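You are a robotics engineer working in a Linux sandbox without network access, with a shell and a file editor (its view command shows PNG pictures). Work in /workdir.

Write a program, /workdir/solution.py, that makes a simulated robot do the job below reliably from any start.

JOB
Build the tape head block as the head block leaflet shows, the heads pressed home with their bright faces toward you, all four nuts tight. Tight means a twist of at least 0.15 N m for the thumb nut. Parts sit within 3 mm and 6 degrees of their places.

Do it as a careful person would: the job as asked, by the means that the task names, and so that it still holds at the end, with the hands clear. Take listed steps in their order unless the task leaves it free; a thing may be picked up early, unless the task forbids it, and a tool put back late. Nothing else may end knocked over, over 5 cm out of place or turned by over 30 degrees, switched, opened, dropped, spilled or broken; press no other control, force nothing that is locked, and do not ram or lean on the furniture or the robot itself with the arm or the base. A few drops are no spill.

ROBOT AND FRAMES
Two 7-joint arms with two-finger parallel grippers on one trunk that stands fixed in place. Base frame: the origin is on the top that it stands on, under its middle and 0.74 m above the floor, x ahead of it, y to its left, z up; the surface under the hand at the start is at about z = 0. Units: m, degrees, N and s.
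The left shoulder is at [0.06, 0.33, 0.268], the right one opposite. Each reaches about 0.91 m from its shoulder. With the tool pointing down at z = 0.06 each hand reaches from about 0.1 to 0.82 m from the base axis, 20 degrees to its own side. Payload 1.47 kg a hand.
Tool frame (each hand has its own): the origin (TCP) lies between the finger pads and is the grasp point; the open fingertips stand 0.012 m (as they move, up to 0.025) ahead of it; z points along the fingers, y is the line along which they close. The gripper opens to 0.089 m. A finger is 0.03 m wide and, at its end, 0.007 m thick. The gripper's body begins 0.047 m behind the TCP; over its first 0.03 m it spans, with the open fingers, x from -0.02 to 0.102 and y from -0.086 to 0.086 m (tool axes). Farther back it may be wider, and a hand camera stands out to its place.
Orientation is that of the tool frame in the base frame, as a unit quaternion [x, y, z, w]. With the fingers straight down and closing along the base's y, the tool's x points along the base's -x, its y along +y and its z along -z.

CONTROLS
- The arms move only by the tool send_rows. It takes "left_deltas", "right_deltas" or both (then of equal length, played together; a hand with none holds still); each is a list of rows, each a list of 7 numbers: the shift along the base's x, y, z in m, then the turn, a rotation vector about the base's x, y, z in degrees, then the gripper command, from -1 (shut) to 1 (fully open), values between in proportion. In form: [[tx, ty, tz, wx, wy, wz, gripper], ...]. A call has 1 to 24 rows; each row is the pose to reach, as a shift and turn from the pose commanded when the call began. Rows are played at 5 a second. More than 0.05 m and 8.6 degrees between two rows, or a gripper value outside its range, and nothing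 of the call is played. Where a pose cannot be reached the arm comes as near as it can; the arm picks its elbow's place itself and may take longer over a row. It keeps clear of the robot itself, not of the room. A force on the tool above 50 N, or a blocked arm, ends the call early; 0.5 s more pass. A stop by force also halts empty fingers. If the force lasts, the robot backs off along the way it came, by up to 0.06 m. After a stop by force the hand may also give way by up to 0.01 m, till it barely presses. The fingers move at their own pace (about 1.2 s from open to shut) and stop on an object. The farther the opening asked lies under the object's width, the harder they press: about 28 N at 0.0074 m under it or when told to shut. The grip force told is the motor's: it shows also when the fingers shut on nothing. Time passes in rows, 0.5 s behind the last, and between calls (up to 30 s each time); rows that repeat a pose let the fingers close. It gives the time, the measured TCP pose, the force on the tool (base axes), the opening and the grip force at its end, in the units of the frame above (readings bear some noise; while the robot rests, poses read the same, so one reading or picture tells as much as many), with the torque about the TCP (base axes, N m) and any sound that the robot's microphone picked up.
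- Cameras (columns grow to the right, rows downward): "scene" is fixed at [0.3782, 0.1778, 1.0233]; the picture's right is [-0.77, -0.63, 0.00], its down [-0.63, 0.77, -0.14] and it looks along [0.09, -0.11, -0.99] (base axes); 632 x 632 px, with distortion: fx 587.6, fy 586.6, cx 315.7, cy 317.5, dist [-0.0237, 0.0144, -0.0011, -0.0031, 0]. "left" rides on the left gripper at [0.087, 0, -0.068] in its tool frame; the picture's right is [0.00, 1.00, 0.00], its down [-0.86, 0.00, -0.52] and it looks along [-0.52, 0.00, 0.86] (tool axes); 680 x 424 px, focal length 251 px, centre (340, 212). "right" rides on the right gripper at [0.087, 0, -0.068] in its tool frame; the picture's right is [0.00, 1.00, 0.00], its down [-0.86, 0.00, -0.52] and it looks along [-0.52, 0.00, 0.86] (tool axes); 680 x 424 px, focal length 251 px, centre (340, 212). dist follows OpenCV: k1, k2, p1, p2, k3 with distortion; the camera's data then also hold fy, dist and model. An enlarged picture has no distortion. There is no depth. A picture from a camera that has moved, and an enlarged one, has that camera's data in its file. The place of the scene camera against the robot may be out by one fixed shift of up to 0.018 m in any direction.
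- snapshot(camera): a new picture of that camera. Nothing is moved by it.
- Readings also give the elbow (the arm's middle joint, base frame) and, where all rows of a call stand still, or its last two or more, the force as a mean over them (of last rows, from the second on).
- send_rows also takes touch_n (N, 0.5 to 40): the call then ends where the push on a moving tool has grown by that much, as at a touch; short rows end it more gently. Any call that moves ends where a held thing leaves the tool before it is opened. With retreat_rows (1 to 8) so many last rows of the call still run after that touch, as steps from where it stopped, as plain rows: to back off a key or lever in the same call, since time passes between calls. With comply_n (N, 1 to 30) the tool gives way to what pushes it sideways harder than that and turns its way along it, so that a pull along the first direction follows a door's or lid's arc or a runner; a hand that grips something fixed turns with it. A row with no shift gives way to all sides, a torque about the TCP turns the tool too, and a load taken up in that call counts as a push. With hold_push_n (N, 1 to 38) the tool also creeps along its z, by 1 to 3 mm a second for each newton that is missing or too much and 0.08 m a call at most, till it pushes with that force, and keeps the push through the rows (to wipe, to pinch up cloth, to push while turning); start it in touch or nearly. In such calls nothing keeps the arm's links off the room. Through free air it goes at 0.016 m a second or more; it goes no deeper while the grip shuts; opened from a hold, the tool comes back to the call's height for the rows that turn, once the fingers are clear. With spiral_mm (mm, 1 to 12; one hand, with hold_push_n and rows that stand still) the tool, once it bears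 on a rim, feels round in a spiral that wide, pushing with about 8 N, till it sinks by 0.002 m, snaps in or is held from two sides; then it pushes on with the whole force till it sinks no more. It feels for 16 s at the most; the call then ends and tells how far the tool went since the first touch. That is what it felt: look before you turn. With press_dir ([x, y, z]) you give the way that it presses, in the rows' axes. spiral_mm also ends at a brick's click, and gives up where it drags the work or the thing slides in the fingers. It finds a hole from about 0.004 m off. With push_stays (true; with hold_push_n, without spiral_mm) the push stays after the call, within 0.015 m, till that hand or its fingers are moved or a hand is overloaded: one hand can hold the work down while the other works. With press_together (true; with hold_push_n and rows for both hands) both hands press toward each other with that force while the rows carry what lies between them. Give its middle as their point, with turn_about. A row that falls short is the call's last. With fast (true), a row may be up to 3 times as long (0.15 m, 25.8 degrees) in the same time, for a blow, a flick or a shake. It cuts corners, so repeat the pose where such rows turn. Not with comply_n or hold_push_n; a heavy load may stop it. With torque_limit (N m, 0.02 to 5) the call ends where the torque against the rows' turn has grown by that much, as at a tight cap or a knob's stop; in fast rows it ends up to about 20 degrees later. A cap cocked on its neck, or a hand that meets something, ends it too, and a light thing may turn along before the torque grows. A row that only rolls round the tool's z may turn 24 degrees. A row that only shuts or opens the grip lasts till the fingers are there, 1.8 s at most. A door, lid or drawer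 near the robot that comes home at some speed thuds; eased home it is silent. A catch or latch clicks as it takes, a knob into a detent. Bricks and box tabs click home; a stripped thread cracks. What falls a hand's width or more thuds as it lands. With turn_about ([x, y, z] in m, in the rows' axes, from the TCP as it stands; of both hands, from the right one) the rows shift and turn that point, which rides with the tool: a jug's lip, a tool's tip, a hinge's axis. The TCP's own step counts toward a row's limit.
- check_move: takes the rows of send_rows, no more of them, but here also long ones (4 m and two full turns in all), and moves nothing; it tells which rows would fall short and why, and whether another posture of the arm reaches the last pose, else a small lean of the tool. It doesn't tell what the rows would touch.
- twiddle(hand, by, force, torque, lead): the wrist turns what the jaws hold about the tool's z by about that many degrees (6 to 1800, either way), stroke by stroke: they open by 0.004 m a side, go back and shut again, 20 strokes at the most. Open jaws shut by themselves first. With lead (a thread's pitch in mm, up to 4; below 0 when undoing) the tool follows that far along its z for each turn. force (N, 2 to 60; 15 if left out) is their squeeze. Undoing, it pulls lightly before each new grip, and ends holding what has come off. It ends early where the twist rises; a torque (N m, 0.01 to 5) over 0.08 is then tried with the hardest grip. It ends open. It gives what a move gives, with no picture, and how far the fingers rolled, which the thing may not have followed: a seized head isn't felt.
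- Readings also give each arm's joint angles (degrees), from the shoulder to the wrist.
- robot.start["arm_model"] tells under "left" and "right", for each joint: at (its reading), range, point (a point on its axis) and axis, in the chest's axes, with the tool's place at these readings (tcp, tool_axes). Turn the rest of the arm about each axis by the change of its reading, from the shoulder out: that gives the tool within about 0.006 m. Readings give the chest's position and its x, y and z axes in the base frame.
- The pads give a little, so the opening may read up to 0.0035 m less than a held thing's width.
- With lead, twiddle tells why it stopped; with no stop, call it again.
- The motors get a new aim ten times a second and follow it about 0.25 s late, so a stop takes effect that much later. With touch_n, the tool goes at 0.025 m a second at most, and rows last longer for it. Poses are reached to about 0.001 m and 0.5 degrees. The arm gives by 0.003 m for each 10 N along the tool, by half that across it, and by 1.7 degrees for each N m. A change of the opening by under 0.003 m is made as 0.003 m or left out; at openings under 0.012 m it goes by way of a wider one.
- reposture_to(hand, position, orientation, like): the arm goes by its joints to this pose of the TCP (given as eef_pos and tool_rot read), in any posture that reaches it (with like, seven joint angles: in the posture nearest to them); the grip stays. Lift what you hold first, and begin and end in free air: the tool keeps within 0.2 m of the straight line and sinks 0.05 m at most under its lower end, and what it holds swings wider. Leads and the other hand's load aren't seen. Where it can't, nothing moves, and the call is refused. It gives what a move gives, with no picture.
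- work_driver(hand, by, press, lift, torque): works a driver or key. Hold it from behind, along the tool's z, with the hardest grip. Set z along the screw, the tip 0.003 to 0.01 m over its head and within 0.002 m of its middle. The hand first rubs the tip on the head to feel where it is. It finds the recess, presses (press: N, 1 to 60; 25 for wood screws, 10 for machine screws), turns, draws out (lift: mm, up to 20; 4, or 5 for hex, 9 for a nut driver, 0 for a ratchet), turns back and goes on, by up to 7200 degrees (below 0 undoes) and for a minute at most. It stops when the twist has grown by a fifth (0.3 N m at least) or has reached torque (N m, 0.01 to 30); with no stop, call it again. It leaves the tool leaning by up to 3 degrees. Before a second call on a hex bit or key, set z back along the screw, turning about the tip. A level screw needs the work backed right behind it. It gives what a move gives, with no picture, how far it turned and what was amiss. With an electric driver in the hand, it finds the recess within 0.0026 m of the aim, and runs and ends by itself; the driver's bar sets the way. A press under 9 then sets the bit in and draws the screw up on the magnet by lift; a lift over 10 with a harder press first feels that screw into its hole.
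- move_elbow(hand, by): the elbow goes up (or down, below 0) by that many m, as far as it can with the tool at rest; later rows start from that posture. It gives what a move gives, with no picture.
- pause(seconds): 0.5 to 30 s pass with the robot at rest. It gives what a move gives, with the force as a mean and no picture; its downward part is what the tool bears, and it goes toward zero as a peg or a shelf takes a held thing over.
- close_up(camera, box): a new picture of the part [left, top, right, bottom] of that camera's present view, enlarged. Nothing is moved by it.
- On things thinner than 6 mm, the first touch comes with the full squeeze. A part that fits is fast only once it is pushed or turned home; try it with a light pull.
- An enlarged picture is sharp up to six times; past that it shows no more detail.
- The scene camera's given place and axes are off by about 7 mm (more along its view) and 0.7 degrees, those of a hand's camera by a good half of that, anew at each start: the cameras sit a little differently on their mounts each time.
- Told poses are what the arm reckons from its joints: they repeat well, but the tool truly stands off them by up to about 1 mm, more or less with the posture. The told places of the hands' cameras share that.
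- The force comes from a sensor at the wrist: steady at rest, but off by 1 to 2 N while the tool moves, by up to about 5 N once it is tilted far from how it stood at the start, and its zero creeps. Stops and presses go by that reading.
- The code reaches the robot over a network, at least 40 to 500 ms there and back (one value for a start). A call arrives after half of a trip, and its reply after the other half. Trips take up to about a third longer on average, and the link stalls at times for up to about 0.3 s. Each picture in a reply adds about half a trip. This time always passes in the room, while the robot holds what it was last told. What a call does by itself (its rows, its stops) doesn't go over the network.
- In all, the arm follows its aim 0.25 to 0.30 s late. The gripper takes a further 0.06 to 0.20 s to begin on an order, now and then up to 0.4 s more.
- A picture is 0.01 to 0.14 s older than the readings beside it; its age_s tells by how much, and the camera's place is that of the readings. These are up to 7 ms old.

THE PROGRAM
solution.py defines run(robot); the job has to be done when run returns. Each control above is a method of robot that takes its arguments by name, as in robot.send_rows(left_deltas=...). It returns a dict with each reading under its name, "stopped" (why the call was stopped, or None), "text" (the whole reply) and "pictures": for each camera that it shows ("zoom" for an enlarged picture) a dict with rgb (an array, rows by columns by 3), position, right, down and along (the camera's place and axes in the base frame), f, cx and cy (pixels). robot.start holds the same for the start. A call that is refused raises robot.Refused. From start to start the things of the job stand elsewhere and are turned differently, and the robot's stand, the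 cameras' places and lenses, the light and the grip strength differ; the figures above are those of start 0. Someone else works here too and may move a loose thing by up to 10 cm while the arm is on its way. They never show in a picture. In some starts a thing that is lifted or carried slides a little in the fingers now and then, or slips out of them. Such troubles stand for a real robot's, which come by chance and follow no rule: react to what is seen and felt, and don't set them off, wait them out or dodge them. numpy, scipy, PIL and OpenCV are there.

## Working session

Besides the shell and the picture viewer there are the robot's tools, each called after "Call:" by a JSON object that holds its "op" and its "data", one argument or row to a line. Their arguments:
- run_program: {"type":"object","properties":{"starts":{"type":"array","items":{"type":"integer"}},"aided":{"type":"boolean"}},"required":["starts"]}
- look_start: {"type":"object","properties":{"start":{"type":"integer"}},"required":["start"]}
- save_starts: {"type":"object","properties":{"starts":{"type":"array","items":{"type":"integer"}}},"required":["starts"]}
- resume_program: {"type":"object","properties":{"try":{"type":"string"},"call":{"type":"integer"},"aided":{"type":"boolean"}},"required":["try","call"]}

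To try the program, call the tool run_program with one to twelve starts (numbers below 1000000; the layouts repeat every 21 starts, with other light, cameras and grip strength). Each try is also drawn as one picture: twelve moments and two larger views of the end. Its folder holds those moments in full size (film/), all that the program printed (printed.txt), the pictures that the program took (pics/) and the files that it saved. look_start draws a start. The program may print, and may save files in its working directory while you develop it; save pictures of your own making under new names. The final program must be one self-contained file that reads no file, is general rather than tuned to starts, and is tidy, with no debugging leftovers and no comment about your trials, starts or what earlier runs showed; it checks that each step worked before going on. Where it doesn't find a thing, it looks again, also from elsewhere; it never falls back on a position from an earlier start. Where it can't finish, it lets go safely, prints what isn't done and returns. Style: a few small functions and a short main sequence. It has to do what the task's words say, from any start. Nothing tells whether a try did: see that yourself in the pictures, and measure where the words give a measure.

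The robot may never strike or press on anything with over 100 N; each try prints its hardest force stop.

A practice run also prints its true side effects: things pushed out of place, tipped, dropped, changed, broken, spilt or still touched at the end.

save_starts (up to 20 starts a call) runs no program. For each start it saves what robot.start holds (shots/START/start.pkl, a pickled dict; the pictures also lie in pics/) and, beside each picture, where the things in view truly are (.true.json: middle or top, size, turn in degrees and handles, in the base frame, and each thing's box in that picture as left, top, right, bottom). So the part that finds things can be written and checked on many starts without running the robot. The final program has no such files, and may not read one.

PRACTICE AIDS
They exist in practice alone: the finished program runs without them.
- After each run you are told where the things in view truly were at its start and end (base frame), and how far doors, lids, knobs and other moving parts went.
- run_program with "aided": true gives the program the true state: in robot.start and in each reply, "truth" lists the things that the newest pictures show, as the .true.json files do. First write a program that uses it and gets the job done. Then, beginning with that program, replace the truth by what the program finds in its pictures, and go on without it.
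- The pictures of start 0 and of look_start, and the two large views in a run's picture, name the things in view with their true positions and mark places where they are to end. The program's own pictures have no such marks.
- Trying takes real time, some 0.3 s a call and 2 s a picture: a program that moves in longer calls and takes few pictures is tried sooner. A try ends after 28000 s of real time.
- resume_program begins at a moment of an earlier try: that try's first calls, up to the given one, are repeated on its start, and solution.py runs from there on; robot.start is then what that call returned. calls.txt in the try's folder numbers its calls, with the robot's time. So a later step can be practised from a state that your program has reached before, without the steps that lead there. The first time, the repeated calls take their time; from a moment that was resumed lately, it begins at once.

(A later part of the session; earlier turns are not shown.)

```bash
cd /workdir/dev; cat src/h_job.py
```

```text
# ---------------------------------------------------------------- the job

@dataclass
class Step:
    """A part, its seat on the plate (mm), and how far over the seat it meets its socket or post."""
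    kind: Kind
    seat: tuple
    entry: float
    yaw: float = 0

    def on(self, plate):
        return plate @ shift(np.multiply(self.seat, MM)) @ turn(Z, self.yaw)

    def height_of(self, thing, plate):
        """How far (mm) the thing stands over this seat, if it is in line with it."""
        seat = self.on(plate)
        twist = min(self.kind.twist(thing.pose, seat @ turn(Z, yaw)) for yaw in self.kind.yaws)
        *aside, over = (thing.at - seat[:3, 3]) / MM
        return over if thing.kind is self.kind and twist < 6 and norm(aside) < TOLERANCE else np.inf


STEPS = [Step(ERASE, (-44, 25, 11), 8), Step(RECORD, (0, 25, 11), 8), Step(PLAY, (44, 25, 11), 8),
         Step(SHIELD, (44, 25, 13.5), 22),
         Step(COLLAR, (-105, -31, 6), 39), Step(COLLAR, (105, -31, 6), 39),
         Step(GUIDE, (-84, 27, 15.5), 50), Step(GUIDE, (84, 27, 15.5), 50),
         Step(COVER, (0, 27, 35), 19, yaw=90), Step(IDLER, (-105, -31, 20), 27), Step(PINCH, (105, -31, 20), 27),
         Step(NUT, (-84, 27, 46), 11), Step(NUT, (84, 27, 46), 11),
         Step(NUT, (-105, -31, 35), 11), Step(NUT, (105, -31, 35), 11)]
# Tiles to search, in the plate's frame: x, y, half length, half width.
TRAY = [(x, 0.05, 0.105, 0.18) for x in (0.315, 0.105, -0.105, -0.315)]
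BENCH = [(x, -0.23, 0.18, 0.105) for x in (0.18, -0.18)]
TORQUES, PITCH = (0.3, 0.3, 0.3, 0.23, 0.19), 1.0
TOLERANCE = 3.5  # mm, for a part as the camera measures it


class Eyes:
    """Finds things and keeps the room's lists true. One arm works at a time; the other rests."""

    def __init__(self, robot):
        self.room, self.left, self.right = Room(), Arm(robot, "left", 1), Arm(robot, "right", -1)
        self.arm, self.surveys, self.barren, self.last_seen = self.right, 0, [], None

    def use(self, arm):
        if arm is not self.arm:
            self.room.travel(self.arm, self.arm.rest)
            self.arm = arm
        return arm

    def look(self, points, margin, goal=None, but=None):
        if goal is not None:
            self.room.travel(self.arm, goal)
        view = self.arm.look(points, margin)
        view.blockers += [(thing.kind.shape, thing.pose) for thing in self.room.known
                          if thing is not but and norm(thing.at - view.focus) < margin + 0.1]
        return view

    def overview(self, aside=0.0):
        """Two pictures of the whole bench."""
        self.use(self.left)
        goals = shift((0.47, 0.12, 0.42)) @ pointing_down(-90, 35), shift((0.42, -0.05, 0.42)) @ pointing_down(0, 25)
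        return [self.look((0.5, -0.1, 0), 1, shift((aside, 0, 0)) @ goal) for goal in goals]

    def calibrate(self, arm):
        """Finds how the arm's camera sits on its mount; returns the plate's pose as that arm sees it."""
        self.use(arm)
        plate = self.room.plate
        views = [self.look(apply(plate, PLATE.edges[:, :3]), 0.015, looking(plate[:3, 3], arm.side * yaw, tilt))
                 for yaw, tilt in ((-110, -15), (-110, 45), (-20, 25), (90, -15), (90, 25))]
        arm.mount_error, plate = fit_mount(views, plate)
        for view in views:
            view.camera = view.told @ arm.mount_error
        return pose(frame(Z, plate[:3, 0]), plate[:3, 3]) if agreement(PLATE, plate, views)[1] > 0.6 else None

    def find_kit(self):
        """Finds the plate and the leaflet, and brings both cameras into one frame."""
        room = self.room
        for aside in (0, 0.08, -0.08):
            views = self.overview(aside)
            room.plate = find(PLATE, shift((0.5, 0, 0.03)), views[:1], 200, 180)
            room.leaflet = find(LEAFLET, room.plate @ shift((0, 0.24, -0.03)), views, 160, 20)
            room.plate = self.calibrate(self.left)
            other = None if room.plate is None else self.calibrate(self.right)
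            if other is not None:
                self.right.offset = (room.plate - other)[:3, 3]
                room.leaflet = find(LEAFLET, room.plate @ shift((0, 0.24, -0.03)), self.overview(), 160, 20)
                return
        raise Trouble("the plate cannot be found")

    def look_round(self, middle, radius, margin):
        """Close views of a place from three sides."""
        views = []
        for goal in self.room.viewpoints(self.arm, middle + np.insert(circle(0.7 * radius, 8), 2, 0, 1), 6):
            with suppress(Trouble):
                views.append(self.look(middle, radius + margin, goal))
            if len(views) == 3:
                return views
        raise Trouble("the place cannot be seen from three sides")

    def inspect(self, kinds, spot, heights=range(-10, 13, 2), expected=None):
        """Looks closely at what rests near a spot, and notes it if it is one of these kinds."""
        room, middle = self.room, spot + (max(heights) + min(heights) + 20) / 2 * MM * Z
        views = self.look_round(middle, max(max(kind.size) for kind in kinds) / 2 * MM, (20 + max(heights) / 4) * MM)
        offsets, thing = lattice(20, 1.5, heights), None
        if expected is not None:
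            thing = refined(Thing(kinds[0], search(kinds[0].shape, expected[None], views, offsets)[0][0]), views)
        if thing is None or thing.share < 0.65:
            thing = recognise(kinds, spot, views, offsets, 16, room.known)
        if thing.sure and not any(map(thing.same_as, room.known)):
            room.loose.append(thing)
            return thing
        return None

    def missing(self):
        return Counter(step.kind for step in STEPS) - Counter(t.kind for t in self.room.known)

    def scan(self, x, y, *half):
        """Pictures a tile of the bench: forgets what has gone from it, and scores the spots where something is new."""
        room = self.room
        corners = apply(room.plate, np.insert(rectangle(*np.multiply(half, 2) + 0.03, x, y), 2, -0.02, 1))
        view = self.look(corners, 0, next(room.viewpoints(self.arm, corners, 1, (0, 25, 15)[self.surveys % 3], 0.36)))
        view.blockers = view.blockers[:1]
        for thing in list(room.loose):
            if (np.abs(apply(inv(room.plate), thing.at)[:2] - (x, y)) <= half).all() and refind(thing, view) is None:
                room.loose.remove(thing)
        return [(recognise(SMALL, spot, [view], lattice(18, 1.2), 4, room.known).score, spot)
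                for spot in blobs(view, room.plate, x, y, *half) if not room.taken(spot)]

    def promise(self, score, spot):
        """Spots that were inspected in vain count for less, and so does the plate's own print."""
        on_plate = spot[2] > self.room.plate[2, 3] - MM
        return score - 25 * on_plate - 15 * sum(norm(spot - barren) < 0.02 for barren in self.barren)

    def survey(self, tiles):
        """Scans the tiles and inspects the likeliest spots, until too many have come to nothing."""
        room, hints, patience = self.room, [], len(self.barren) + len(tiles)
        for tile in tiles:
            with suppress(Trouble):
                hints += self.scan(*tile)
        if COVER in self.missing() and (cover := recognise([COVER], Z, self.overview(), None, 4, [])).sure:
            self.inspect([COVER], cover.at - 0.01 * Z)
        for score, spot in sorted(hints, key=lambda hint: -self.promise(*hint)):
            if score > 0 and self.missing() and len(self.barren) <= patience and not room.taken(spot):
                with suppress(Trouble):
                    if not self.inspect(SMALL, spot):
                        self.barren.append(spot)

    def take_stock(self):
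        """Looks round the place of the last trouble, over the tray and on the bench, till no part is missing."""
        self.use(self.left).opening = FULL_WIDTH
        near = [] if self.last_seen is None else [(*apply(inv(self.room.plate), self.last_seen)[:2], 0.12, 0.12)]
        for tiles in (near, TRAY, BENCH, TRAY):
            self.survey(tiles)
            if not self.missing():
                return
            self.surveys += tiles is BENCH


class Hands(Eyes):
    """Takes parts up, turns them upright and fits them."""

    def follow(self, thing):
        """Measures the thing again from just over it; it may have been moved."""
        view = self.look(thing.at, (max(thing.kind.size) / 2 + 14) * MM, but=thing)
        T = refind(thing, view)
        if T is None:
            self.room.loose.remove(thing)
            raise Trouble(f"the {thing.kind.name} is no longer where it was")
        thing.pose = T

    def feel(self, goal, force):
        """Goes slowly to the goal or until it touches; returns how far short it stopped."""
        return distance(self.arm.tool, goal) if self.arm.move(goal, 0.003, touch_n=force) else 0

    def pick(self, grasp):
        arm, thing, self.last_seen = self.use(grasp.arm), grasp.thing, grasp.thing.at
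        arm.opening, way = grasp.opening, way_out(thing.pose @ grasp.approach)
        self.room.travel(arm, shift(HOVER * way) @ thing.pose @ grasp.approach)
        self.follow(thing)
        goal = thing.pose @ grasp.approach
        arm.move(shift((HOVER - 0.005) * way) @ goal)
        short = self.feel(goal, 5)
        self.room.loose.remove(thing)
        if short > 0.004:
            raise Trouble(f"the fingers met something on their way to the {thing.kind.name}")
        if short:
            arm.move(shift(MM * way) @ arm.aim)
        arm.grip(0)
        if not grasp.width - 0.004 < arm.width < grasp.opening - PLAY_ROOM + 0.003:
            arm.grip(grasp.opening)
            raise Trouble(f"the jaws did not close on the {thing.kind.name}")
        offset = apply(inv(arm.tool), (goal @ grasp.hold)[:3, 3])
        arm.load = Thing(thing.kind, pose(grasp.hold, (offset[0], grasp.hold[1, 3], offset[2])))

    def lift(self):
        arm, name = self.arm, self.arm.load.kind.name
        if arm.move(shift(HOVER * way_out(arm.aim)) @ arm.aim, 0.01):
            self.let_go()
            raise Trouble(f"the {name} did not come up")

    def let_go(self):
        arm, self.last_seen = self.arm, (self.arm.tool @ (self.arm.load.pose if self.arm.load else np.eye(4)))[:3, 3]
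        arm.grip(arm.width + PLAY_ROOM)
        arm.load = None
        arm.move(shift(HOVER * way_out(arm.aim)) @ arm.aim, 0.015)

    def set_down(self, tilt):
        """Puts the load on the bench and looks how it has come to rest."""
        arm, kind = self.arm, self.arm.load.kind
        goal = bench_goal(self.room, arm, tilt, self.left.pivots[0])
        self.room.travel(arm, raised(goal, 0.025))
        self.feel(raised(goal, -0.004), 2.5)
        self.let_go()
        if not self.inspect([kind], ground(self.room.plate, self.last_seen), range(-4, 5, 2)):
            raise Trouble(f"the {kind.name} is not where it was set down")

    def line_up(self, step):
        """Carries the load over its seat and looks at the plate; returns the tool's pose that has it home."""
        arm, room = self.arm, self.room
        seat = step.on(room.plate)
        spin = turn(Z, seat_yaw(room, arm, seat))
        room.travel(arm, raised(seat @ spin @ inv(arm.load.pose), step.entry * MM + 0.025))
        view = self.look(ground(room.plate, seat[:3, 3]), 0.08)
        view.blockers.append((step.kind.shape, arm.tool @ arm.load.pose))
        plate = fit(PLATE, room.plate, [view], (1, 1, 0.1, 0.01, 0.01, 0.2), (2, 1, 0.5, 0.5))
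        return step.on(plate) @ spin @ inv(arm.load.pose)

    def press(self, step, force):
        """Pushes the load down its socket or post until it takes the force; the arm gives 0.4 mm to the newton."""
        self.feel(raised(self.arm.aim, -(step.entry + 0.4 * force) * MM), force)

    def enter(self, step, goal):
        """Lowers the load over its post or into its socket, feeling round for that where it meets the rim."""
        arm, inside = self.arm, (step.entry - 3) * MM
        for spiral in (3, 5):
            arm.move(raised(goal, (step.entry + 10) * MM), 0.01)
            if self.feel(goal, 4) < inside and step.kind.shape is not HEAD:
                return self.press(step, step.kind.push)
            rim = arm.tool[2, 3]
            arm.play([arm.aim] * 5, hold_push_n=step.kind.push, spiral_mm=spiral)
            if arm.tool[2, 3] < max(goal[2, 3] + inside, rim - 0.005):
                return None
        raise Trouble(f"the {step.kind.name} did not find its place")

    def tighten(self):
        """Runs the nut in the jaws down until it takes the torque; a weak grip may prove only the lesser ones."""
        for torque in TORQUES:
            if stopped := self.arm.twiddle(by=1080, force=15, torque=torque, lead=PITCH):
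                return "torque" in stopped
        return False

    def clear_way(self, things, whim):
        """A grasp that takes a neighbour of these things away to the bench."""
        near = [other for other in self.room.loose
                if other not in things and min(norm(other.at - thing.at) for thing in things) < 0.07]
        return best_grasp(self.room, (self.left, self.right), near, False, whim)

    def advance(self, step, whim):
        """Brings a part one move nearer to its seat; returns it once it is seen to be home."""
        room = self.room
        things = [thing for thing in room.loose if thing.kind is step.kind]
        if not things:
            raise Trouble(f"no {step.kind.name} can be found")
        begun = [thing for thing in things if step.height_of(thing, room.plate) < step.entry - 3]
        grasp = best_grasp(room, (self.left, self.right), begun or things, True, whim) or self.clear_way(things, whim)
        if grasp is None:
            raise Trouble(f"the {step.kind.name} cannot be gripped")
        self.pick(grasp)
        if grasp.tilt is not None:
            self.lift()
            return self.set_down(grasp.tilt)
        if begun:
            self.press(step, min(30, step.kind.push + 7 * whim))
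        else:
            self.lift()
            self.enter(step, self.line_up(step))
        fast = step.kind is not NUT or self.tighten()
        self.let_go()
        seat = step.on(room.plate)
        thing = self.inspect([step.kind], seat[:3, 3] - step.kind.depth(seat) * Z, range(-2, step.entry + 4), seat)
        if not (thing and fast and abs(step.height_of(thing, room.plate)) < TOLERANCE):
            raise Trouble(f"the {step.kind.name} is not home")
        return thing

    def make_safe(self):
        """Ends with the hand empty and lifted."""
        arm = self.arm
        if arm.load:
            arm.grip(0)
        if arm.load and arm.width > 0.008:
            tilts, _ = settings(arm.load.kind, arm.load.pose[None], hand_balls(arm.width, arm.width + PLAY_ROOM))
            self.set_down(tilts[0])
        elif arm.load or arm.aim[2, 3] < 0.1:
            self.let_go()

    def carry_out(self, step):
        troubles, thing = 0, None
        for _ in range(14):
            try:
                if thing is False:
                    self.make_safe()
                    self.take_stock()
                thing = self.advance(step, troubles)
            except Trouble as trouble:
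                print(f"Trying again: {trouble}.")
                troubles, thing = troubles + 1, False
            if thing:
                self.room.loose.remove(thing)
                self.room.fitted.append(Thing(step.kind, step.on(self.room.plate)))
                return
        raise Trouble(f"the {step.kind.name} could not be fitted")


def run(robot):
    hands = Hands(robot)
    try:
        hands.find_kit()
        hands.take_stock()
        for step in STEPS:
            hands.carry_out(step)
        print("The head block is built.")
    except (Trouble, robot.Refused) as trouble:
        left = ", ".join(step.kind.name for step in STEPS[len(hands.room.fitted):])
        print(f"Stopped: {trouble}. Not fitted: {left}.")
    for finish in (hands.make_safe, lambda: hands.room.travel(hands.arm, hands.arm.rest)):
        try:
            finish()
        except (Trouble, robot.Refused) as trouble:
            print(f"Could not clear away: {trouble}.")
```

```bash
cd /workdir/dev; cat src/f_room.py src/g_grasp.py
```

```text
def looking(spot, yaw, tilt, above=0, away=0.25):
    """The tool's pose that shows a spot from so far away, so many degrees above the picture's middle."""
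    return shift(spot) @ pointing_down(yaw, tilt) @ pose(MOUNT) @ shift(-away * turn(X, above)[:3, 2]) @ inv(MOUNT)


class Room:
    """What is known of the bench: the plate, the leaflet, and the parts, loose or fitted."""

    def __init__(self):
        self.plate, self.leaflet, self.loose, self.fitted = None, None, [], []

    @property
    def known(self):
        return self.loose + self.fitted

    @staticmethod
    def bodies(arm):
        """Blocks for the trunk, the shoulders and the other arm at rest."""
        return blocks(np.eye(4), ROBOT + [(170, -380 * arm.side, 90, 0, 90, 900)])

    def furniture(self, arm, layers=GROUND + PINS):
        """The fixed blocks. Until the plate is found, the whole bench counts as tall."""
        if self.plate is None:
            return np.vstack([self.bodies(arm), blocks(np.eye(4), [(0, 0, 2000, 2000, 0, 280)])])
        steps = [(0, 95 + 3.9 * i, 215, 98 - 3.9 * i, 0, 16.7 * (i + 1)) for i in range(16)]
        return np.vstack([self.bodies(arm), blocks(self.plate, layers), blocks(self.leaflet, steps)])

    def obstacles(self, arm, but=None):
        return np.vstack([self.furniture(arm)] + [t.block() for t in self.known if t is not but])

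    def taken(self, spot):
        return any(beside(thing.block(), spot) < 0.006 for thing in self.known)

    def arm_gap(self, arm, joints):
        return gap(self.furniture(arm), arm.links(joints), 0.055)

    def reach(self, arm, goals):
        """The degrees that the joints have to spare at each goal; below 0 where the arm cannot go."""
        joints, spare = arm.solve(goals)
        clear = (self.arm_gap(arm, joints) > 0) & (ball_gap(self.bodies(arm), goals, arm.balls()) > 0.01)
        return np.where(clear, spare, -1)

    def route(self, arm, goal):
        """Poses that lead up as far as needed, across with room to spare, and down to the goal."""
        lifts, balls = np.array([0, 0.03, 0.06, 0.1, 0.16, 0.25]), arm.balls()
        obstacles = np.vstack([self.furniture(arm, BLANKET)] + [thing.block() for thing in self.known])
        firsts, lasts = (np.array([raised(T, lift) for lift in lifts]) for T in (arm.aim, goal))
        starts, (ends, spare) = arm.solve(firsts)[0], arm.solve(lasts)
        starts[:, 6] += 360 * np.rint((arm.joints[6] - starts[:, 6]) / 360)
        hub = arm.solve(shift(arm.pivots[0] + (0.35, -0.22 * arm.side, 0.06))[None] @ pointing_down(0))[0]
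        ways = product(([], list(hub)), np.flatnonzero(distance(arm.chain(starts)[0], firsts) < 2 * MM),
                       np.flatnonzero(spare > -5))
        most, path = 0.002, None
        for via, i, j in sorted(ways, key=lambda way: 0.25 * len(way[0]) + lifts[way[1]] + lifts[way[2]]):
            joints = arm.through([starts[i], *via, ends[j]])
            across = arm.chain(joints)[0]
            free = min(ball_gap(obstacles, across, balls).min(), self.arm_gap(arm, joints).min() + 0.012)
            if free > most:
                most, path = free, [*line(arm.aim, firsts[i]), *across[1:-1], lasts[j], *line(lasts[j], goal)]
            if free > 0.012:
                break
        if path is None:
            raise Trouble(f"there is no free way for the {arm.name} hand")
        return path

    def travel(self, arm, goal):
        stride = 20 if arm.side > 0 else 5
        for _ in range(3):
            arm.aim = arm.tool.copy()
            path = self.route(arm, goal)
            for start in range(0, len(path), stride):
                arm.raise_elbow()
                if stopped := arm.play(path[start:start + stride]):
                    raise Trouble(stopped.split(";")[0])
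            if distance(arm.tool, goal) < 0.008:
                return
        raise Trouble(f"the {arm.name} hand did not get where it was sent")

    def viewpoints(self, arm, points, count, slant=40, away=0.19):
        """Tool poses that show the points above the fingers at about that slant, from as many sides as can be."""
        spot = np.mean(points, axis=0)
        options = list(product(range(0, 360, 30), (-15, 0, 15, 30, 45), (0, 16), (away, away + 0.06, away + 0.13)))
        goals = np.array([looking(spot, *option) for option in options])
        rays, (_, tilts, aboves, ranges) = (goals @ MOUNT)[:, :3, 3] - spot, np.transpose(options)
        sight, obstacles = spot + rays[:, None] * np.linspace(0.2, 1, 17)[:, None], self.obstacles(arm)
        good = (self.reach(arm, goals) > 3) & (ball_gap(obstacles, goals, arm.balls()) > 0.025)
        local = apply(inv(goals @ MOUNT), points)
        good &= (np.abs(local[..., 1] / local[..., 2] + 0.27) < 0.54).all(1)
        cost = 10 * ranges + np.abs(tilts) / 100 + aboves * away / 8 + np.abs(angle(rays, Z) - slant) / 12
        cost = np.where(good, cost + 300 * np.maximum(0, 0.01 - gap(obstacles, sight, 0)), np.inf)
        if not good.any():
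            raise Trouble("no view of the place can be had")
        for _ in range(count):
            best = cost.argmin()
            yield goals[best]
            cost += 4 * np.exp(-angle(rays, rays[best]) / 25)


# ---------------------------------------------------------------- grasps

PLAY_ROOM, HOVER = 0.009, 0.045
HEAD_STANCE = 3.5  # degrees: a head let go leaning forward by this much settles back on its narrow foot
TILTS = np.arange(-45, 61, 15)
LEANS = np.array([turn(Y, a) for a in range(0, 360, 15)])


@dataclass
class Grasp:
    """A way to take a thing: the tool's pose in the part before the jaws close, and the part's in the tool after.

    With a tilt it is to be set down so on the bench; with none it can go on the plate.
    """
    cost: float
    approach: np.ndarray
    hold: np.ndarray
    width: float
    opening: float
    tilt: float | None
    thing: Thing
    arm: Arm = None


def jaw_lines(thing):
    """Frames in the part whose y is a line that the jaws can close along."""
    if not thing.kind.round:
        return [turn(Z, a) for a in range(0, 360, 90)] + [turn(X, 90), turn(X, -90)]
    up = thing.pose[2, :3]
    if abs(up[2]) > 0.99:
        return [turn(Z, a) for a in range(0, 360, 15)]
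    level = turn(Z, np.degrees(np.arctan2(up[1], up[0])))
    return [level, level @ turn(Z, 180), level @ turn(X, 90), level @ turn(X, -90)]


def contact(kind, side):
    """The part's width along the y of that frame, and points where both pads can bear on it."""
    corners = np.vstack(kind.shape.corners) @ side[:3, :3]
    low, high = corners[:, 1].min(), corners[:, 1].max()
    ends = corners[corners[:, 1] < low + 0.4 * MM], corners[corners[:, 1] > high - 0.4 * MM]
    box = np.clip([np.max([end.min(0) for end in ends], 0), np.min([end.max(0) for end in ends], 0)], -0.016, 0.016)
    x, _, z = np.linspace(*box, 8).T
    return high - low, np.array(list(product(x, [(low + high) / 2], z)))


def holds(thing, side):
    """The part's poses in jaws that close along one line, its width there, their cost, and which suit fitting."""
    kind, (width, patch) = thing.kind, contact(thing.kind, side)
    tip, options = fingertips(width), list(product({-3, 0, 2.5, 5, 8, kind.bite}, (0, -4, 4, -8, 8, -12, 12)))
    places = [shift((aside * MM, patch[0, 1], depth * MM - tip)) for depth, aside in options]
    poses = inv(side @ LEANS[:, None] @ np.array(places)).reshape(-1, 4, 4)
    depth, aside = np.tile(options, (len(LEANS), 1)).T
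    patch = apply(poses @ side, patch)
    padded = ((np.abs(patch[..., 0]) < 0.014) & (patch[..., 2] < tip - MM)).mean(1)
    square = (poses[:, 2, 2] < -0.99) & (depth == kind.bite) & (aside == 0)
    square &= thing.pose[2, 2] > 0.995 and (kind.round or abs(side[0, 1]) > 0.9)
    return poses, width, np.where(padded > 0.3, 10 * (1 - padded) ** 2 + (aside / 10) ** 2, np.inf), square


def settings(kind, poses, balls):
    """For each way of holding the part: the best tilt for setting it down, and what that costs."""
    tools = np.array([pointing_down(0, tilt) for tilt in TILTS])
    parts = tools[:, None] @ poses
    lean = angle(parts[..., 2, :3], Z)
    lean = np.minimum(lean, 180 - lean) if kind.attitudes is SPOOL else lean
    lying = np.abs(lean - 90) < 1 if kind.round else is_flat(parts, 1)
    cost = np.select([lean < kind.lean + 1, lean > 179, lying], [lean / 20, 16, 8], np.inf)
    hand = (apply(tools, balls[:, :3])[..., 2] - balls[:, 3]).min(1)
    fall = (parts[..., 2, 3] - kind.depth(parts) - hand[:, None]) / MM
    cost += np.where(fall < (3 if kind.lean else -1), np.maximum(0, fall + 2) / 3, np.inf) + (TILTS[:, None] / 70) ** 2
    return TILTS[cost.argmin(0)], cost.min(0)


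def way_out(tools):
    """The steepest way up that runs between the jaws."""
    jaws = tools[..., :3, 1]
    return unit(Z - jaws * jaws[..., 2:])


def grasps(thing, obstacles, to_fit, whim):
    """All grasps that leave the hand room; in some the closing jaws turn the part a little."""
    upright = thing.kind.round and thing.pose[2, 2] > 0.99
    under = obstacles[:, 5] < thing.at[2] - thing.kind.depth(thing.pose) + 4 * MM
    for side, twist in product(jaw_lines(thing), (0,) if upright else (0, 12, -12, 24, -24)):
        poses, width, cost, square = holds(thing, side)
        turned = inv(pose(thing.pose)) @ turn(Z, twist) @ pose(thing.pose)
        opening = contact(thing.kind, turned @ side)[0] + PLAY_ROOM
        tools, balls = thing.pose @ turned @ inv(poses), hand_balls(width, opening)
        (tilts, setting), square = settings(thing.kind, poses, balls), square & (to_fit and not twist)
        cost = np.where(square, -4, cost + setting) + 2 * (1 + tools[:, 2, 2]) + abs(twist) / 3
        keep = np.flatnonzero(np.isfinite(cost) & (tools[:, 2, 2] < -0.45) & (np.abs(tools[:, 2, 1]) < 0.55))
        floors, walls = (ball_gap(some, tools[keep], balls) / MM for some in (obstacles[under], obstacles[~under]))
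        for i, floor, wall in zip(keep, floors, walls):
            if min(floor, wall) > 0.5 and opening < 0.07:
                risk = 4 / (floor + 0.5) + 6 * (1 + whim) / (wall + 0.5) + whim * np.random.random()
                yield Grasp(cost[i] + risk, turned @ inv(poses[i]), poses[i], width, opening,
                            None if square[i] else tilts[i], thing)


def best_grasp(room, arms, things, to_fit, whim):
    """The best grasp of any of these things, or None. After a failure, whim makes for another, roomier choice."""
    found = [grasp for thing in things for grasp in grasps(thing, room.obstacles(arms[0], thing), to_fit, whim)]
    best, found = None, sorted(found, key=lambda grasp: grasp.cost)
    for start, arm in product(range(0, len(found), 300), arms):
        options = found[start:start + 300]
        if best and best.cost < options[0].cost:
            break
        tools = np.array([grasp.thing.pose @ grasp.approach for grasp in options])
        spare = np.minimum(room.reach(arm, tools), room.reach(arm, raised(tools, 2 * HOVER)) + 4)
        cost = np.where(spare > 0, 3 * np.exp(-np.abs(spare) / 8) + 2 * (arm is not arms[0]), np.inf)
        cost += [grasp.cost for grasp in options]
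        if cost.min() < (best.cost if best else np.inf):
            best = replace(options[cost.argmin()], cost=cost.min(), arm=arm)
    return best


def bench_goal(room, arm, tilt, shoulder):
    """The tool's pose that sets its load down on the free bench; one that lies has its top to that shoulder."""
    part, goals = pose(pointing_down(0, tilt) @ arm.load.pose), []
    if arm.load.kind.shape is HEAD and part[2, 2] > 0.99:
        part = part @ turn(X, HEAD_STANCE)
    for x, y, yaw in product((-0.1, -0.03, 0.04, 0.11), (-0.17, -0.23), range(0, 360, 15)):
        spot = apply(room.plate, (x, y, arm.load.kind.depth(part) - 0.03))
        goals.append(shift(spot) @ turn(Z, yaw) @ part @ inv(arm.load.pose))
    goals, obstacles = np.array(goals), room.obstacles(arm)
    parts, obstacles = goals @ arm.load.pose, obstacles[obstacles[:, 5] > room.plate[2, 3] - 0.028]
    free = np.minimum(ball_gap(obstacles, goals, arm.balls()), gap(obstacles, parts[:, None, :3, 3], 0.015))
    spare = np.minimum(room.reach(arm, goals), room.reach(arm, raised(goals, 2 * HOVER)))
    cost = -100 * free - np.minimum(spare, 30) / 10 + 3 * distance(goals, arm.tool)
    cost -= 4 * (parts[:, :2, 2] * unit(shoulder[:2] - parts[:, :2, 3])).sum(1)
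    cost[(free < 0.005) | (spare < 0)] = np.inf
    if np.isinf(cost.min()):
        raise Trouble("there is no free place on the bench")
    return goals[cost.argmin()]


def seat_yaw(room, arm, seat):
    """How the load is best turned on its seat, for the fingers to have room and the wrist to be easy."""
    yaws = arm.load.kind.yaws
    goals = np.array([seat @ turn(Z, yaw) @ inv(arm.load.pose) for yaw in yaws])
    free = ball_gap(room.obstacles(arm), goals, hand_balls(arm.width, arm.width + PLAY_ROOM))
    return yaws[np.argmax(np.minimum(free / MM, 6) + np.minimum(room.reach(arm, goals), 50) / 10)]
```

```bash
cd /workdir/dev; cat src/e_scene.py; cat spy.py opt.py mk.sh
```

```text
# ---------------------------------------------------------------- parts and room

ASKEW, BY_SCORE = 8, attrgetter("score")


def attitudes(ups, step):
    """Orientations with one of these directions of the part up, at every yaw."""
    return np.array([turn(Z, yaw) @ frame(up, (1, 1e-3, 1e-6)).T for up in ups for yaw in range(0, 360, step)])


def is_flat(T, degrees=3):
    return np.abs(T[..., 2, :3]).max(-1) > np.cos(np.radians(degrees))


def tipped(*degrees):
    return attitudes([(0, np.sin(a), np.cos(a)) for a in np.radians(degrees)], 12)


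SPOOL, KNOB = tipped(0, 20, 35, 50, 70, 90), tipped(0, 20, 35, 50, 70, 90, 110, 130, 155, 180)
BOX = attitudes([v for v in product(range(-2, 3), repeat=3) if 0 in v and 2 in np.abs(v)], 12)


@dataclass(eq=False)
class Kind:
    """A sort of part. To fit it, the fingertips reach bite (mm) past its middle and push (N) it home;
    let go while leaning by lean (degrees) or less, it comes to stand upright."""
    name: str
    shape: Shape
    size: tuple
    attitudes: np.ndarray
    bite: float
    lean: float
    push: float = 10

    @property
    def round(self):
        return self.attitudes is SPOOL or self.attitudes is KNOB

    @property
    def yaws(self):
        """Turns about its own axis after which the part looks the same."""
        return range(0, 360, 15) if self.round else (0,) if self.attitudes is BOX else (0, 180)

    def depth(self, T):
        """How far the part reaches below its origin in these poses."""
        return -(T[..., 2, :3] @ np.vstack(self.shape.corners).T).min(-1)

    def twist(self, A, B):
        """The angle between two poses, as far as it can be told on this part."""
        if not self.round:
            return norm(rotation_between(A, B), axis=-1)
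        apart = angle(A[..., :3, 2], B[..., :3, 2])
        return np.minimum(apart, 180 - apart) if self.attitudes is SPOOL else apart


HEAD = head_shape()
ERASE, RECORD, PLAY = (Kind(name + " head", HEAD, (22, 20.8, 22), BOX, bite=5, lean=0, push=20)
                       for name in ("erase", "record", "play"))
SHIELD = Kind("hum shield", shield_shape(), (28, 26, 27), BOX, bite=6, lean=30, push=15)
GUIDE = Kind("tape guide", spool(9, 31, waist=6.5, flange=12), (18, 18, 31), SPOOL, bite=6, lean=15)
COLLAR = Kind("nylon collar", spool(9, 11.8, 3.4), (18, 18, 12), SPOOL, bite=3, lean=30)
IDLER = Kind("idler roller", spool(19, 16, waist=15.5, flange=4), (38, 38, 16), SPOOL, bite=6, lean=45)
PINCH = Kind("pinch roller", spool(21, 15.8, hub=11), (42, 42, 16), SPOOL, bite=5, lean=45)
NUT = Kind("thumb nut", nut_shape(), (24.5, 24.5, 14), KNOB, bite=-1, lean=15)
COVER = Kind("head cover", cover_shape(), (38, 200, 8), attitudes([Z], 2)[:90], bite=2, lean=0)
SMALL = (ERASE, SHIELD, GUIDE, COLLAR, IDLER, PINCH, NUT)

# Upright blocks: x, y, half length, half width, corner radius, top; all but ROBOT in the plate's frame.
ROBOT = [(0, 0, 0, 0, 50, 170), (0, 0, 0, 0, 30, 1000), (60, 330, 0, 0, 70, 330), (60, -330, 0, 0, 70, 330)]
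PINS = [(-84, 27, 0, 0, 3, 50), (84, 27, 0, 0, 3, 50), (-105, -31, 0, 0, 3, 39), (105, -31, 0, 0, 3, 39),
        (78, -31, 0, 0, 5, 34)]
GROUND = [(0, 0, 2000, 2000, 0, -30), (0, 55, 388, 139, 0, -20), (0, 0, 135, 60, 0, 0), (-235, -60, 74.5, 17.5, 0, -8),
          *[(384 * s, 55, 4, 140, 0, -8) for s in (1, -1)], *[(43 * s, 120, 4, 30, 0, -8) for s in (1, -1)]]
BLANKET = [(0, 0, 2000, 2000, 0, 15), (0, 0, 135, 60, 0, 55)]  # covers any part that has not been seen


def blocks(T, rows):
    """Upright blocks in the base frame: x, y, half length, half width, corner radius, top, yaw."""
    rows = np.array(rows, float) * MM
    return np.column_stack([apply(T, rows[:, :3] * (1, 1, 0))[:, :2], rows[:, 2:5], rows[:, 5] + T[2, 3],
                            np.full(len(rows), np.arctan2(T[1, 0], T[0, 0]))])


def beside(block, points):
    x, y, length, width, radius, _, yaw = block
    local = (points[..., 0] - x + 1j * (points[..., 1] - y)) * np.exp(-1j * yaw)
    a, b = np.abs(local.real) - length, np.abs(local.imag) - width
    return np.hypot(np.maximum(a, 0), np.maximum(b, 0)) + np.minimum(np.maximum(a, b), 0) - radius


def gap(obstacles, points, radii):
    """For each row of balls, the least distance to any block (up to 5 cm; below 0 inside one)."""
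    least = np.full(len(points), 0.05)
    for block in obstacles:
        over = points[..., 2] - block[5]
        near = np.flatnonzero((over - radii).min(1) < least)
        aside, over = beside(block, points[near]), over[near]
        apart = np.hypot(np.maximum(aside, 0), np.maximum(over, 0)) + np.minimum(np.maximum(aside, over), 0)
        least[near] = np.minimum(least[near], (apart - radii).min(1))
    return least


def ball_gap(obstacles, poses, balls):
    return gap(obstacles, apply(poses, balls[:, :3]), balls[:, 3])


def ground(plate, point):
    """The spot on the bench, tray or plate under a point."""
    return np.r_[point[:2], max(block[5] for block in blocks(plate, GROUND) if beside(block, point) < 0)]


@dataclass(eq=False)
class Thing:
    kind: Kind
    pose: np.ndarray
    score: float = 0
    share: float = 0

    @property
    def at(self):
        return self.pose[:3, 3]

    @property
    def sure(self):
        return self.score > 20 and self.share > 0.55

    def same_as(self, other):
        """Only the shield can share its place with another part."""
        return norm(self.at - other.at) < 0.01 and (self.kind is SHIELD) == (other.kind is SHIELD)

    def block(self):
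        corners = apply(self.pose, np.vstack(self.kind.shape.corners))
        if self.kind.round and abs(self.pose[2, 2]) > 0.98:
            return [*self.at[:2], 0, 0, self.kind.size[0] / 2 * MM, corners[:, 2].max(), 0]
        middle, size, yaw = cv2.minAreaRect(corners[:, :2].astype(np.float32))
        return [*middle, size[0] / 2, size[1] / 2, 0, corners[:, 2].max(), np.radians(yaw)]


def blobs(view, plate, x, y, *half):
    """Places in a tile of the bench that differ from what lies along and across them."""
    steps = [np.arange(-h - 0.03, h + 0.03, 2 * MM) for h in half]
    grid = np.stack(np.meshgrid(x + steps[0], y + steps[1], -0.008), -1)[:, :, 0]
    points = apply(plate, grid.reshape(-1, 3))
    pixels = view.project(points).reshape(*grid.shape[:2], 2)
    image = np.log(view.sample(pixels) + 15)
    odd = np.min([norm(image - ndimage.median_filter(image, size, mode="mirror"), axis=2)
                  for size in ((45, 1, 1), (1, 45, 1))], axis=0)
    odd = ndimage.gaussian_filter(np.tanh(odd / 0.4), 3)
    peaks = (odd == ndimage.maximum_filter(odd, 7)) & (odd > 0.3) & view.shows(pixels, 12)
    peaks &= (np.abs(grid[..., :2] - (x, y)) < np.add(half, 0.004)).all(-1)
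    return [ground(plate, point) for point in points[peaks.ravel()]]


def crossing(eyes, rays):
    """The point nearest to these lines of sight, and by how much they miss it."""
    across = np.eye(3) - rays[:, :, None] * rays[:, None]
    point = np.linalg.solve(across.sum(0), (across @ eyes[..., None]).sum(0))[:, 0]
    return point, norm(across @ (point - eyes)[..., None])


def cover_guesses(views):
    """Poses for the cover, wherever two views show a stripe of the right length."""
    for a, b in combinations(views, 2):
        for first, second, order in product(a.stripes(), b.stripes(), (1, -1)):
            ends, misses = zip(*(crossing(np.array([a.eye, b.eye]), np.array(rays))
                                 for rays in zip(first, second[::order])))
            way = ends[1] - ends[0]
            if max(misses) < 0.004 and abs(norm(way) - STRIPE * MM) < 0.007 and abs(way[2]) < 0.07:
                level = pose(frame(way, np.cross(way, Z)), np.mean(ends, axis=0)) @ turn(X, 90)
                poses = np.array([level @ turn(Y, roll) @ shift(-0.0044 * Z) for roll in (0, 15, -15, 30, -30)])
                yield max((Thing(COVER, T, *agreement(COVER.shape, T, [a, b])) for T in poses), key=BY_SCORE)


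def guesses(kind, spot, views, offsets, count):
    """The likeliest ways, all different, in which a part of this kind may rest near a spot."""
    if kind is COVER:
        return cover_guesses(views)
    poses, found = kind.attitudes.copy(), []
    poses[:, :3, 3] = spot + np.outer(kind.depth(poses), Z)
    poses, scores = search(kind.shape, poses, views, offsets)
    scores -= ASKEW * ~is_flat(poses)
    for _ in range(count):
        found.append(Thing(kind, poses[scores.argmax()], scores.max()))
        scores[kind.twist(poses, found[-1].pose) < 25] = -np.inf
    return found


def settle(kind, T, views, rise, tilt):
    """A resting part's pose fitted to the views; a head that lies can also roll on its curved face."""
    roll = 8 if kind.shape is HEAD and abs(T[2, 2]) < 0.5 else tilt
    return fit(kind.shape, T, views, (3, 3, rise, roll, tilt, 6), (1.5, 1.5, 1, 0.6, 0.4), frame(Z, T[:3, 2] + 1e-3))


def refind(thing, view):
    """The thing's pose in a new view, or None if it is no longer there."""
    poses, _ = search(thing.kind.shape, thing.pose[None], [view], lattice(3.5, 0.5))
    T = settle(thing.kind, poses[0], [view], 0.01, 0.01)
    return T if agreement(thing.kind.shape, T, [view])[1] > 0.5 else None


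def refined(thing, views):
    kind, flat = thing.kind, is_flat(thing.pose, 0.5)
    T = settle(kind, thing.pose, views, 3, 0.05 if flat else 8)
    score, share = agreement(kind.shape, T, views)
    if kind.shape is HEAD:
        red, green, _ = np.mean([view.colour(HEAD, T) for view in views], axis=0)
        kind = RECORD if red > 1.35 * green + 15 else PLAY if green > 1.1 * red + 5 else ERASE
    return Thing(kind, T, score - ASKEW * ~(flat | is_flat(T)), share)


def recognise(kinds, spot, views, offsets, count, known):
    """The likeliest thing that rests near a spot and is not known yet."""
    rough = [thing for kind in kinds for thing in guesses(kind, spot, views, offsets, count)
             if not any(map(thing.same_as, known))]
    rough = sorted(rough, key=BY_SCORE)[-count:]
    return max((refined(thing, views) for thing in rough), key=BY_SCORE, default=Thing(kinds[0], shift(spot)))


# ======== development only ========
import time, json, traceback, re
OPT=globals().get('OPT',{})
_View=View
class View(_View):
    def __init__(s,picture,*a,**k): super().__init__(picture,*a,**k); s.picture=picture; s.n=SPY.n
LOG=[]; T0=time.time()
class Spy:
    def __init__(s,r): s.r=r; s.start=r.start; s.Refused=r.Refused; s.truth=[]; s.n=0; s.clock=0; s.last=None; s.troubles=0
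    def __getattr__(s,n):
        def f(**k):
            if time.time()-T0>OPT.get('limit',6000) or s.troubles>OPT.get('troubles',5): raise RuntimeError('cut off')
            s.n+=1; x=getattr(s.r,n)(**k); s.clock=x.get('clock',s.clock)
            if n=='close_up': s.truth=x.get('truth',[])
            t=' | '.join(l for l in x['text'].split('\n') if not l.startswith(('right_','left_','chest','right j','left j','clock')))
            if n!='close_up' and (x.get('stopped') or 'heard' in t or n=='twiddle'): say('   >',n,{a:b for a,b in k.items() if 'deltas' not in a and a!='hand'},t.split('; the commanded')[0][:230],'F',np.round(x.get('left_ft_force',0)).tolist())
            if n=='send_rows' and not x.get('stopped') and 'hold_push_n' not in k and re.search('short|reach|limit',t): say('   ?',t[:260],x[('left' if 'left_deltas' in k else 'right')+'_joint angles'])
            return x
        return f
def say(*a): print(f'[{SPY.n} {SPY.clock:.0f}s r{time.time()-T0:.0f} c{time.process_time():.0f}]',*a,flush=True)
def mm(p): return (np.asarray(p)*1e3).round(1).tolist()
def true_of(kind,at):
    ts=[t for t in SPY.truth if t['name']==kind.name]
    if not ts: return None
    return min(ts,key=lambda t:norm(np.subtract(t['centre'],at)))
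def middle(kind,T): return apply(T,[0,0,-0.004]) if kind.shape is HEAD else T[:3,3]
def vs(kind,T):
    t=true_of(kind,T[:3,3])
    return f"{kind.name} {mm(T[:3,3])} t{angle(T[:3,2],Z):.0f} y{np.degrees(np.arctan2(T[1,0],T[0,0])):.0f}"+(f" err {mm(middle(kind,T)-t['centre'])} true t{t['tilt']} y{t['yaw']}" if t else '')
def wrap(cls,name,after=None,before=None):
    f=getattr(cls,name)
    def g(s,*a,**k):
        if before: before(s,*a,**k)
        r=f(s,*a,**k)
        if after: after(s,r,*a,**k)
        return r
    setattr(cls,name,g)
def log_view(s,v,*a,**k):
    LOG.append(dict(n=v.n,by=sys._getframe(2).f_code.co_name,arm=s.arm.name,width=s.arm.width,focus=v.focus,told=v.told,camera=v.camera,truth=SPY.truth,joints=s.arm.joints,plate=s.room.plate,
        load=s.arm.load and (s.arm.load.kind.name,s.arm.load.pose),loose=[(t.kind.name,t.pose) for t in s.room.loose],fitted=[(t.kind.name,t.pose) for t in s.room.fitted]))
    if len(LOG)%10==0: pickle.dump(LOG,open('log.pkl','wb'))
import sys
wrap(Eyes,'look',log_view)
wrap(Eyes,'find_kit',lambda s,r:say('kit',es(s.room.plate),es(s.room.leaflet),mm(s.right.offset)))
_rec=recognise
def recognise(kinds,spot,views,*a):
    t=_rec(kinds,spot,views,*a)
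    if len(views)>1: say('  see',vs(t.kind,t.pose),f'{t.score:.0f} {t.share:.2f}')
    return t
wrap(Eyes,'take_stock',lambda s,r:say('stock missing',[k.name for k in s.missing()],len(s.room.loose)))
_agr=agreement
def agreement(shape,T,views):
    r=_agr(shape,T,views); who=sys._getframe(1).f_code.co_name
    if who=='calibrate' or who=='refind' and r[1]<0.62: say('  agree',who,mm(T[:3,3]),round(r[1],2))
    return r
wrap(Hands,'follow',lambda s,r,t:say('  follow',vs(t.kind,t.pose)))
def tell(s,g):
    T=g.thing.pose@g.approach
    say(f"PICK {g.thing.kind.name} {g.arm.name} cost {g.cost:.1f} w{g.width*1e3:.0f}/{g.opening*1e3-9:.0f} tilt {angle(T[:3,2],-Z):.0f} camz {T[2,0]:.2f} s {g.hold[0,3]*1e3:.0f} d {(fingertips(g.width)-g.hold[2,3])*1e3:.1f} put {g.tilt}")
wrap(Hands,'pick',lambda s,r,g:say('  gripped',round(s.arm.width*1e3,1),mm(s.arm.load.pose[:3,3]),s.arm.joints.round().tolist()),tell)
wrap(Hands,'feel',lambda s,r,g,f:r and say('  short',round(r*1e3,1)))
def pre_line(s,st): SPY.H=s.arm.load.pose.copy()
def hand(s,r,st):
    k=s.arm.load.kind; t=true_of(k,s.arm.tool[:3,3]); H=SPY.H
    say('  lined',mm((r-s.arm.aim)[:2,3]),'true',t and (mm(apply(inv(s.arm.tool),t['centre'])-middle(k,H)),t['tilt']))
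wrap(Hands,'line_up',hand,pre_line)
def trouble_init(s,*a): Exception.__init__(s,*a); say('  !',*a)
Trouble.__init__=trouble_init
def tr_again(s,arm,goal):
    if getattr(SPY,'__dict__').get('lastgoal') is goal: say('  again',es(arm.tool),'->',es(goal),arm.joints.round().tolist(),arm.solve(goal[None])[0].round().tolist())
    SPY.lastgoal=goal
wrap(Room,'route',None,tr_again)
def ent(s,r,st,g): SPY.goal=g; say('  entered',mm((s.arm.tool-g)[:3,3]))
wrap(Hands,'enter',ent)
def lg(s):
    if getattr(SPY,'__dict__').get('goal') is not None: say('  pushed',mm((s.arm.tool-SPY.goal)[:3,3])); SPY.goal=None
wrap(Hands,'let_go',None,lg)
wrap(Hands,'carry_out',lambda s,r,st:say('DONE',st.kind.name))
_ref=refined
def refined(thing,views):
    t=_ref(thing,views)
    if sys._getframe(1).f_code.co_name=='inspect': say('  seat',vs(t.kind,t.pose),f'{t.score:.0f} {t.share:.2f}')
    return t
_co=Hands.carry_out
def carry(s,st):
    if [i for i,x in enumerate(STEPS) if x is st][0] not in OPT.get('skip',()): _co(s,st)
Hands.carry_out=carry
def count_trouble(s,r): SPY.troubles+=1
wrap(Hands,'make_safe',count_trouble)
_run=run
def run(robot):
    global SPY; SPY=Spy(robot)
    out=sys.stdout; sys.stdout=open('trace.txt','w')
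    try: (globals().get('choose',lambda r:None)(robot) or _run)(SPY)
    except Exception as e: print(e) if 'cut off' in str(e) else traceback.print_exc(file=sys.stdout)
    finally:
        pickle.dump(LOG,open('log.pkl','wb')); sys.stdout.close(); sys.stdout=out
        L=open('trace.txt').read().split('\n'); print(sum('DONE' in l for l in L),'done;',sum('Trying' in l for l in L),'retries;',L[-2][:150],round(time.time()-T0))
OPT=dict(limit=8400,troubles=14)
#!/bin/sh
cd /workdir/dev; cat "$@" > ../solution.py
```

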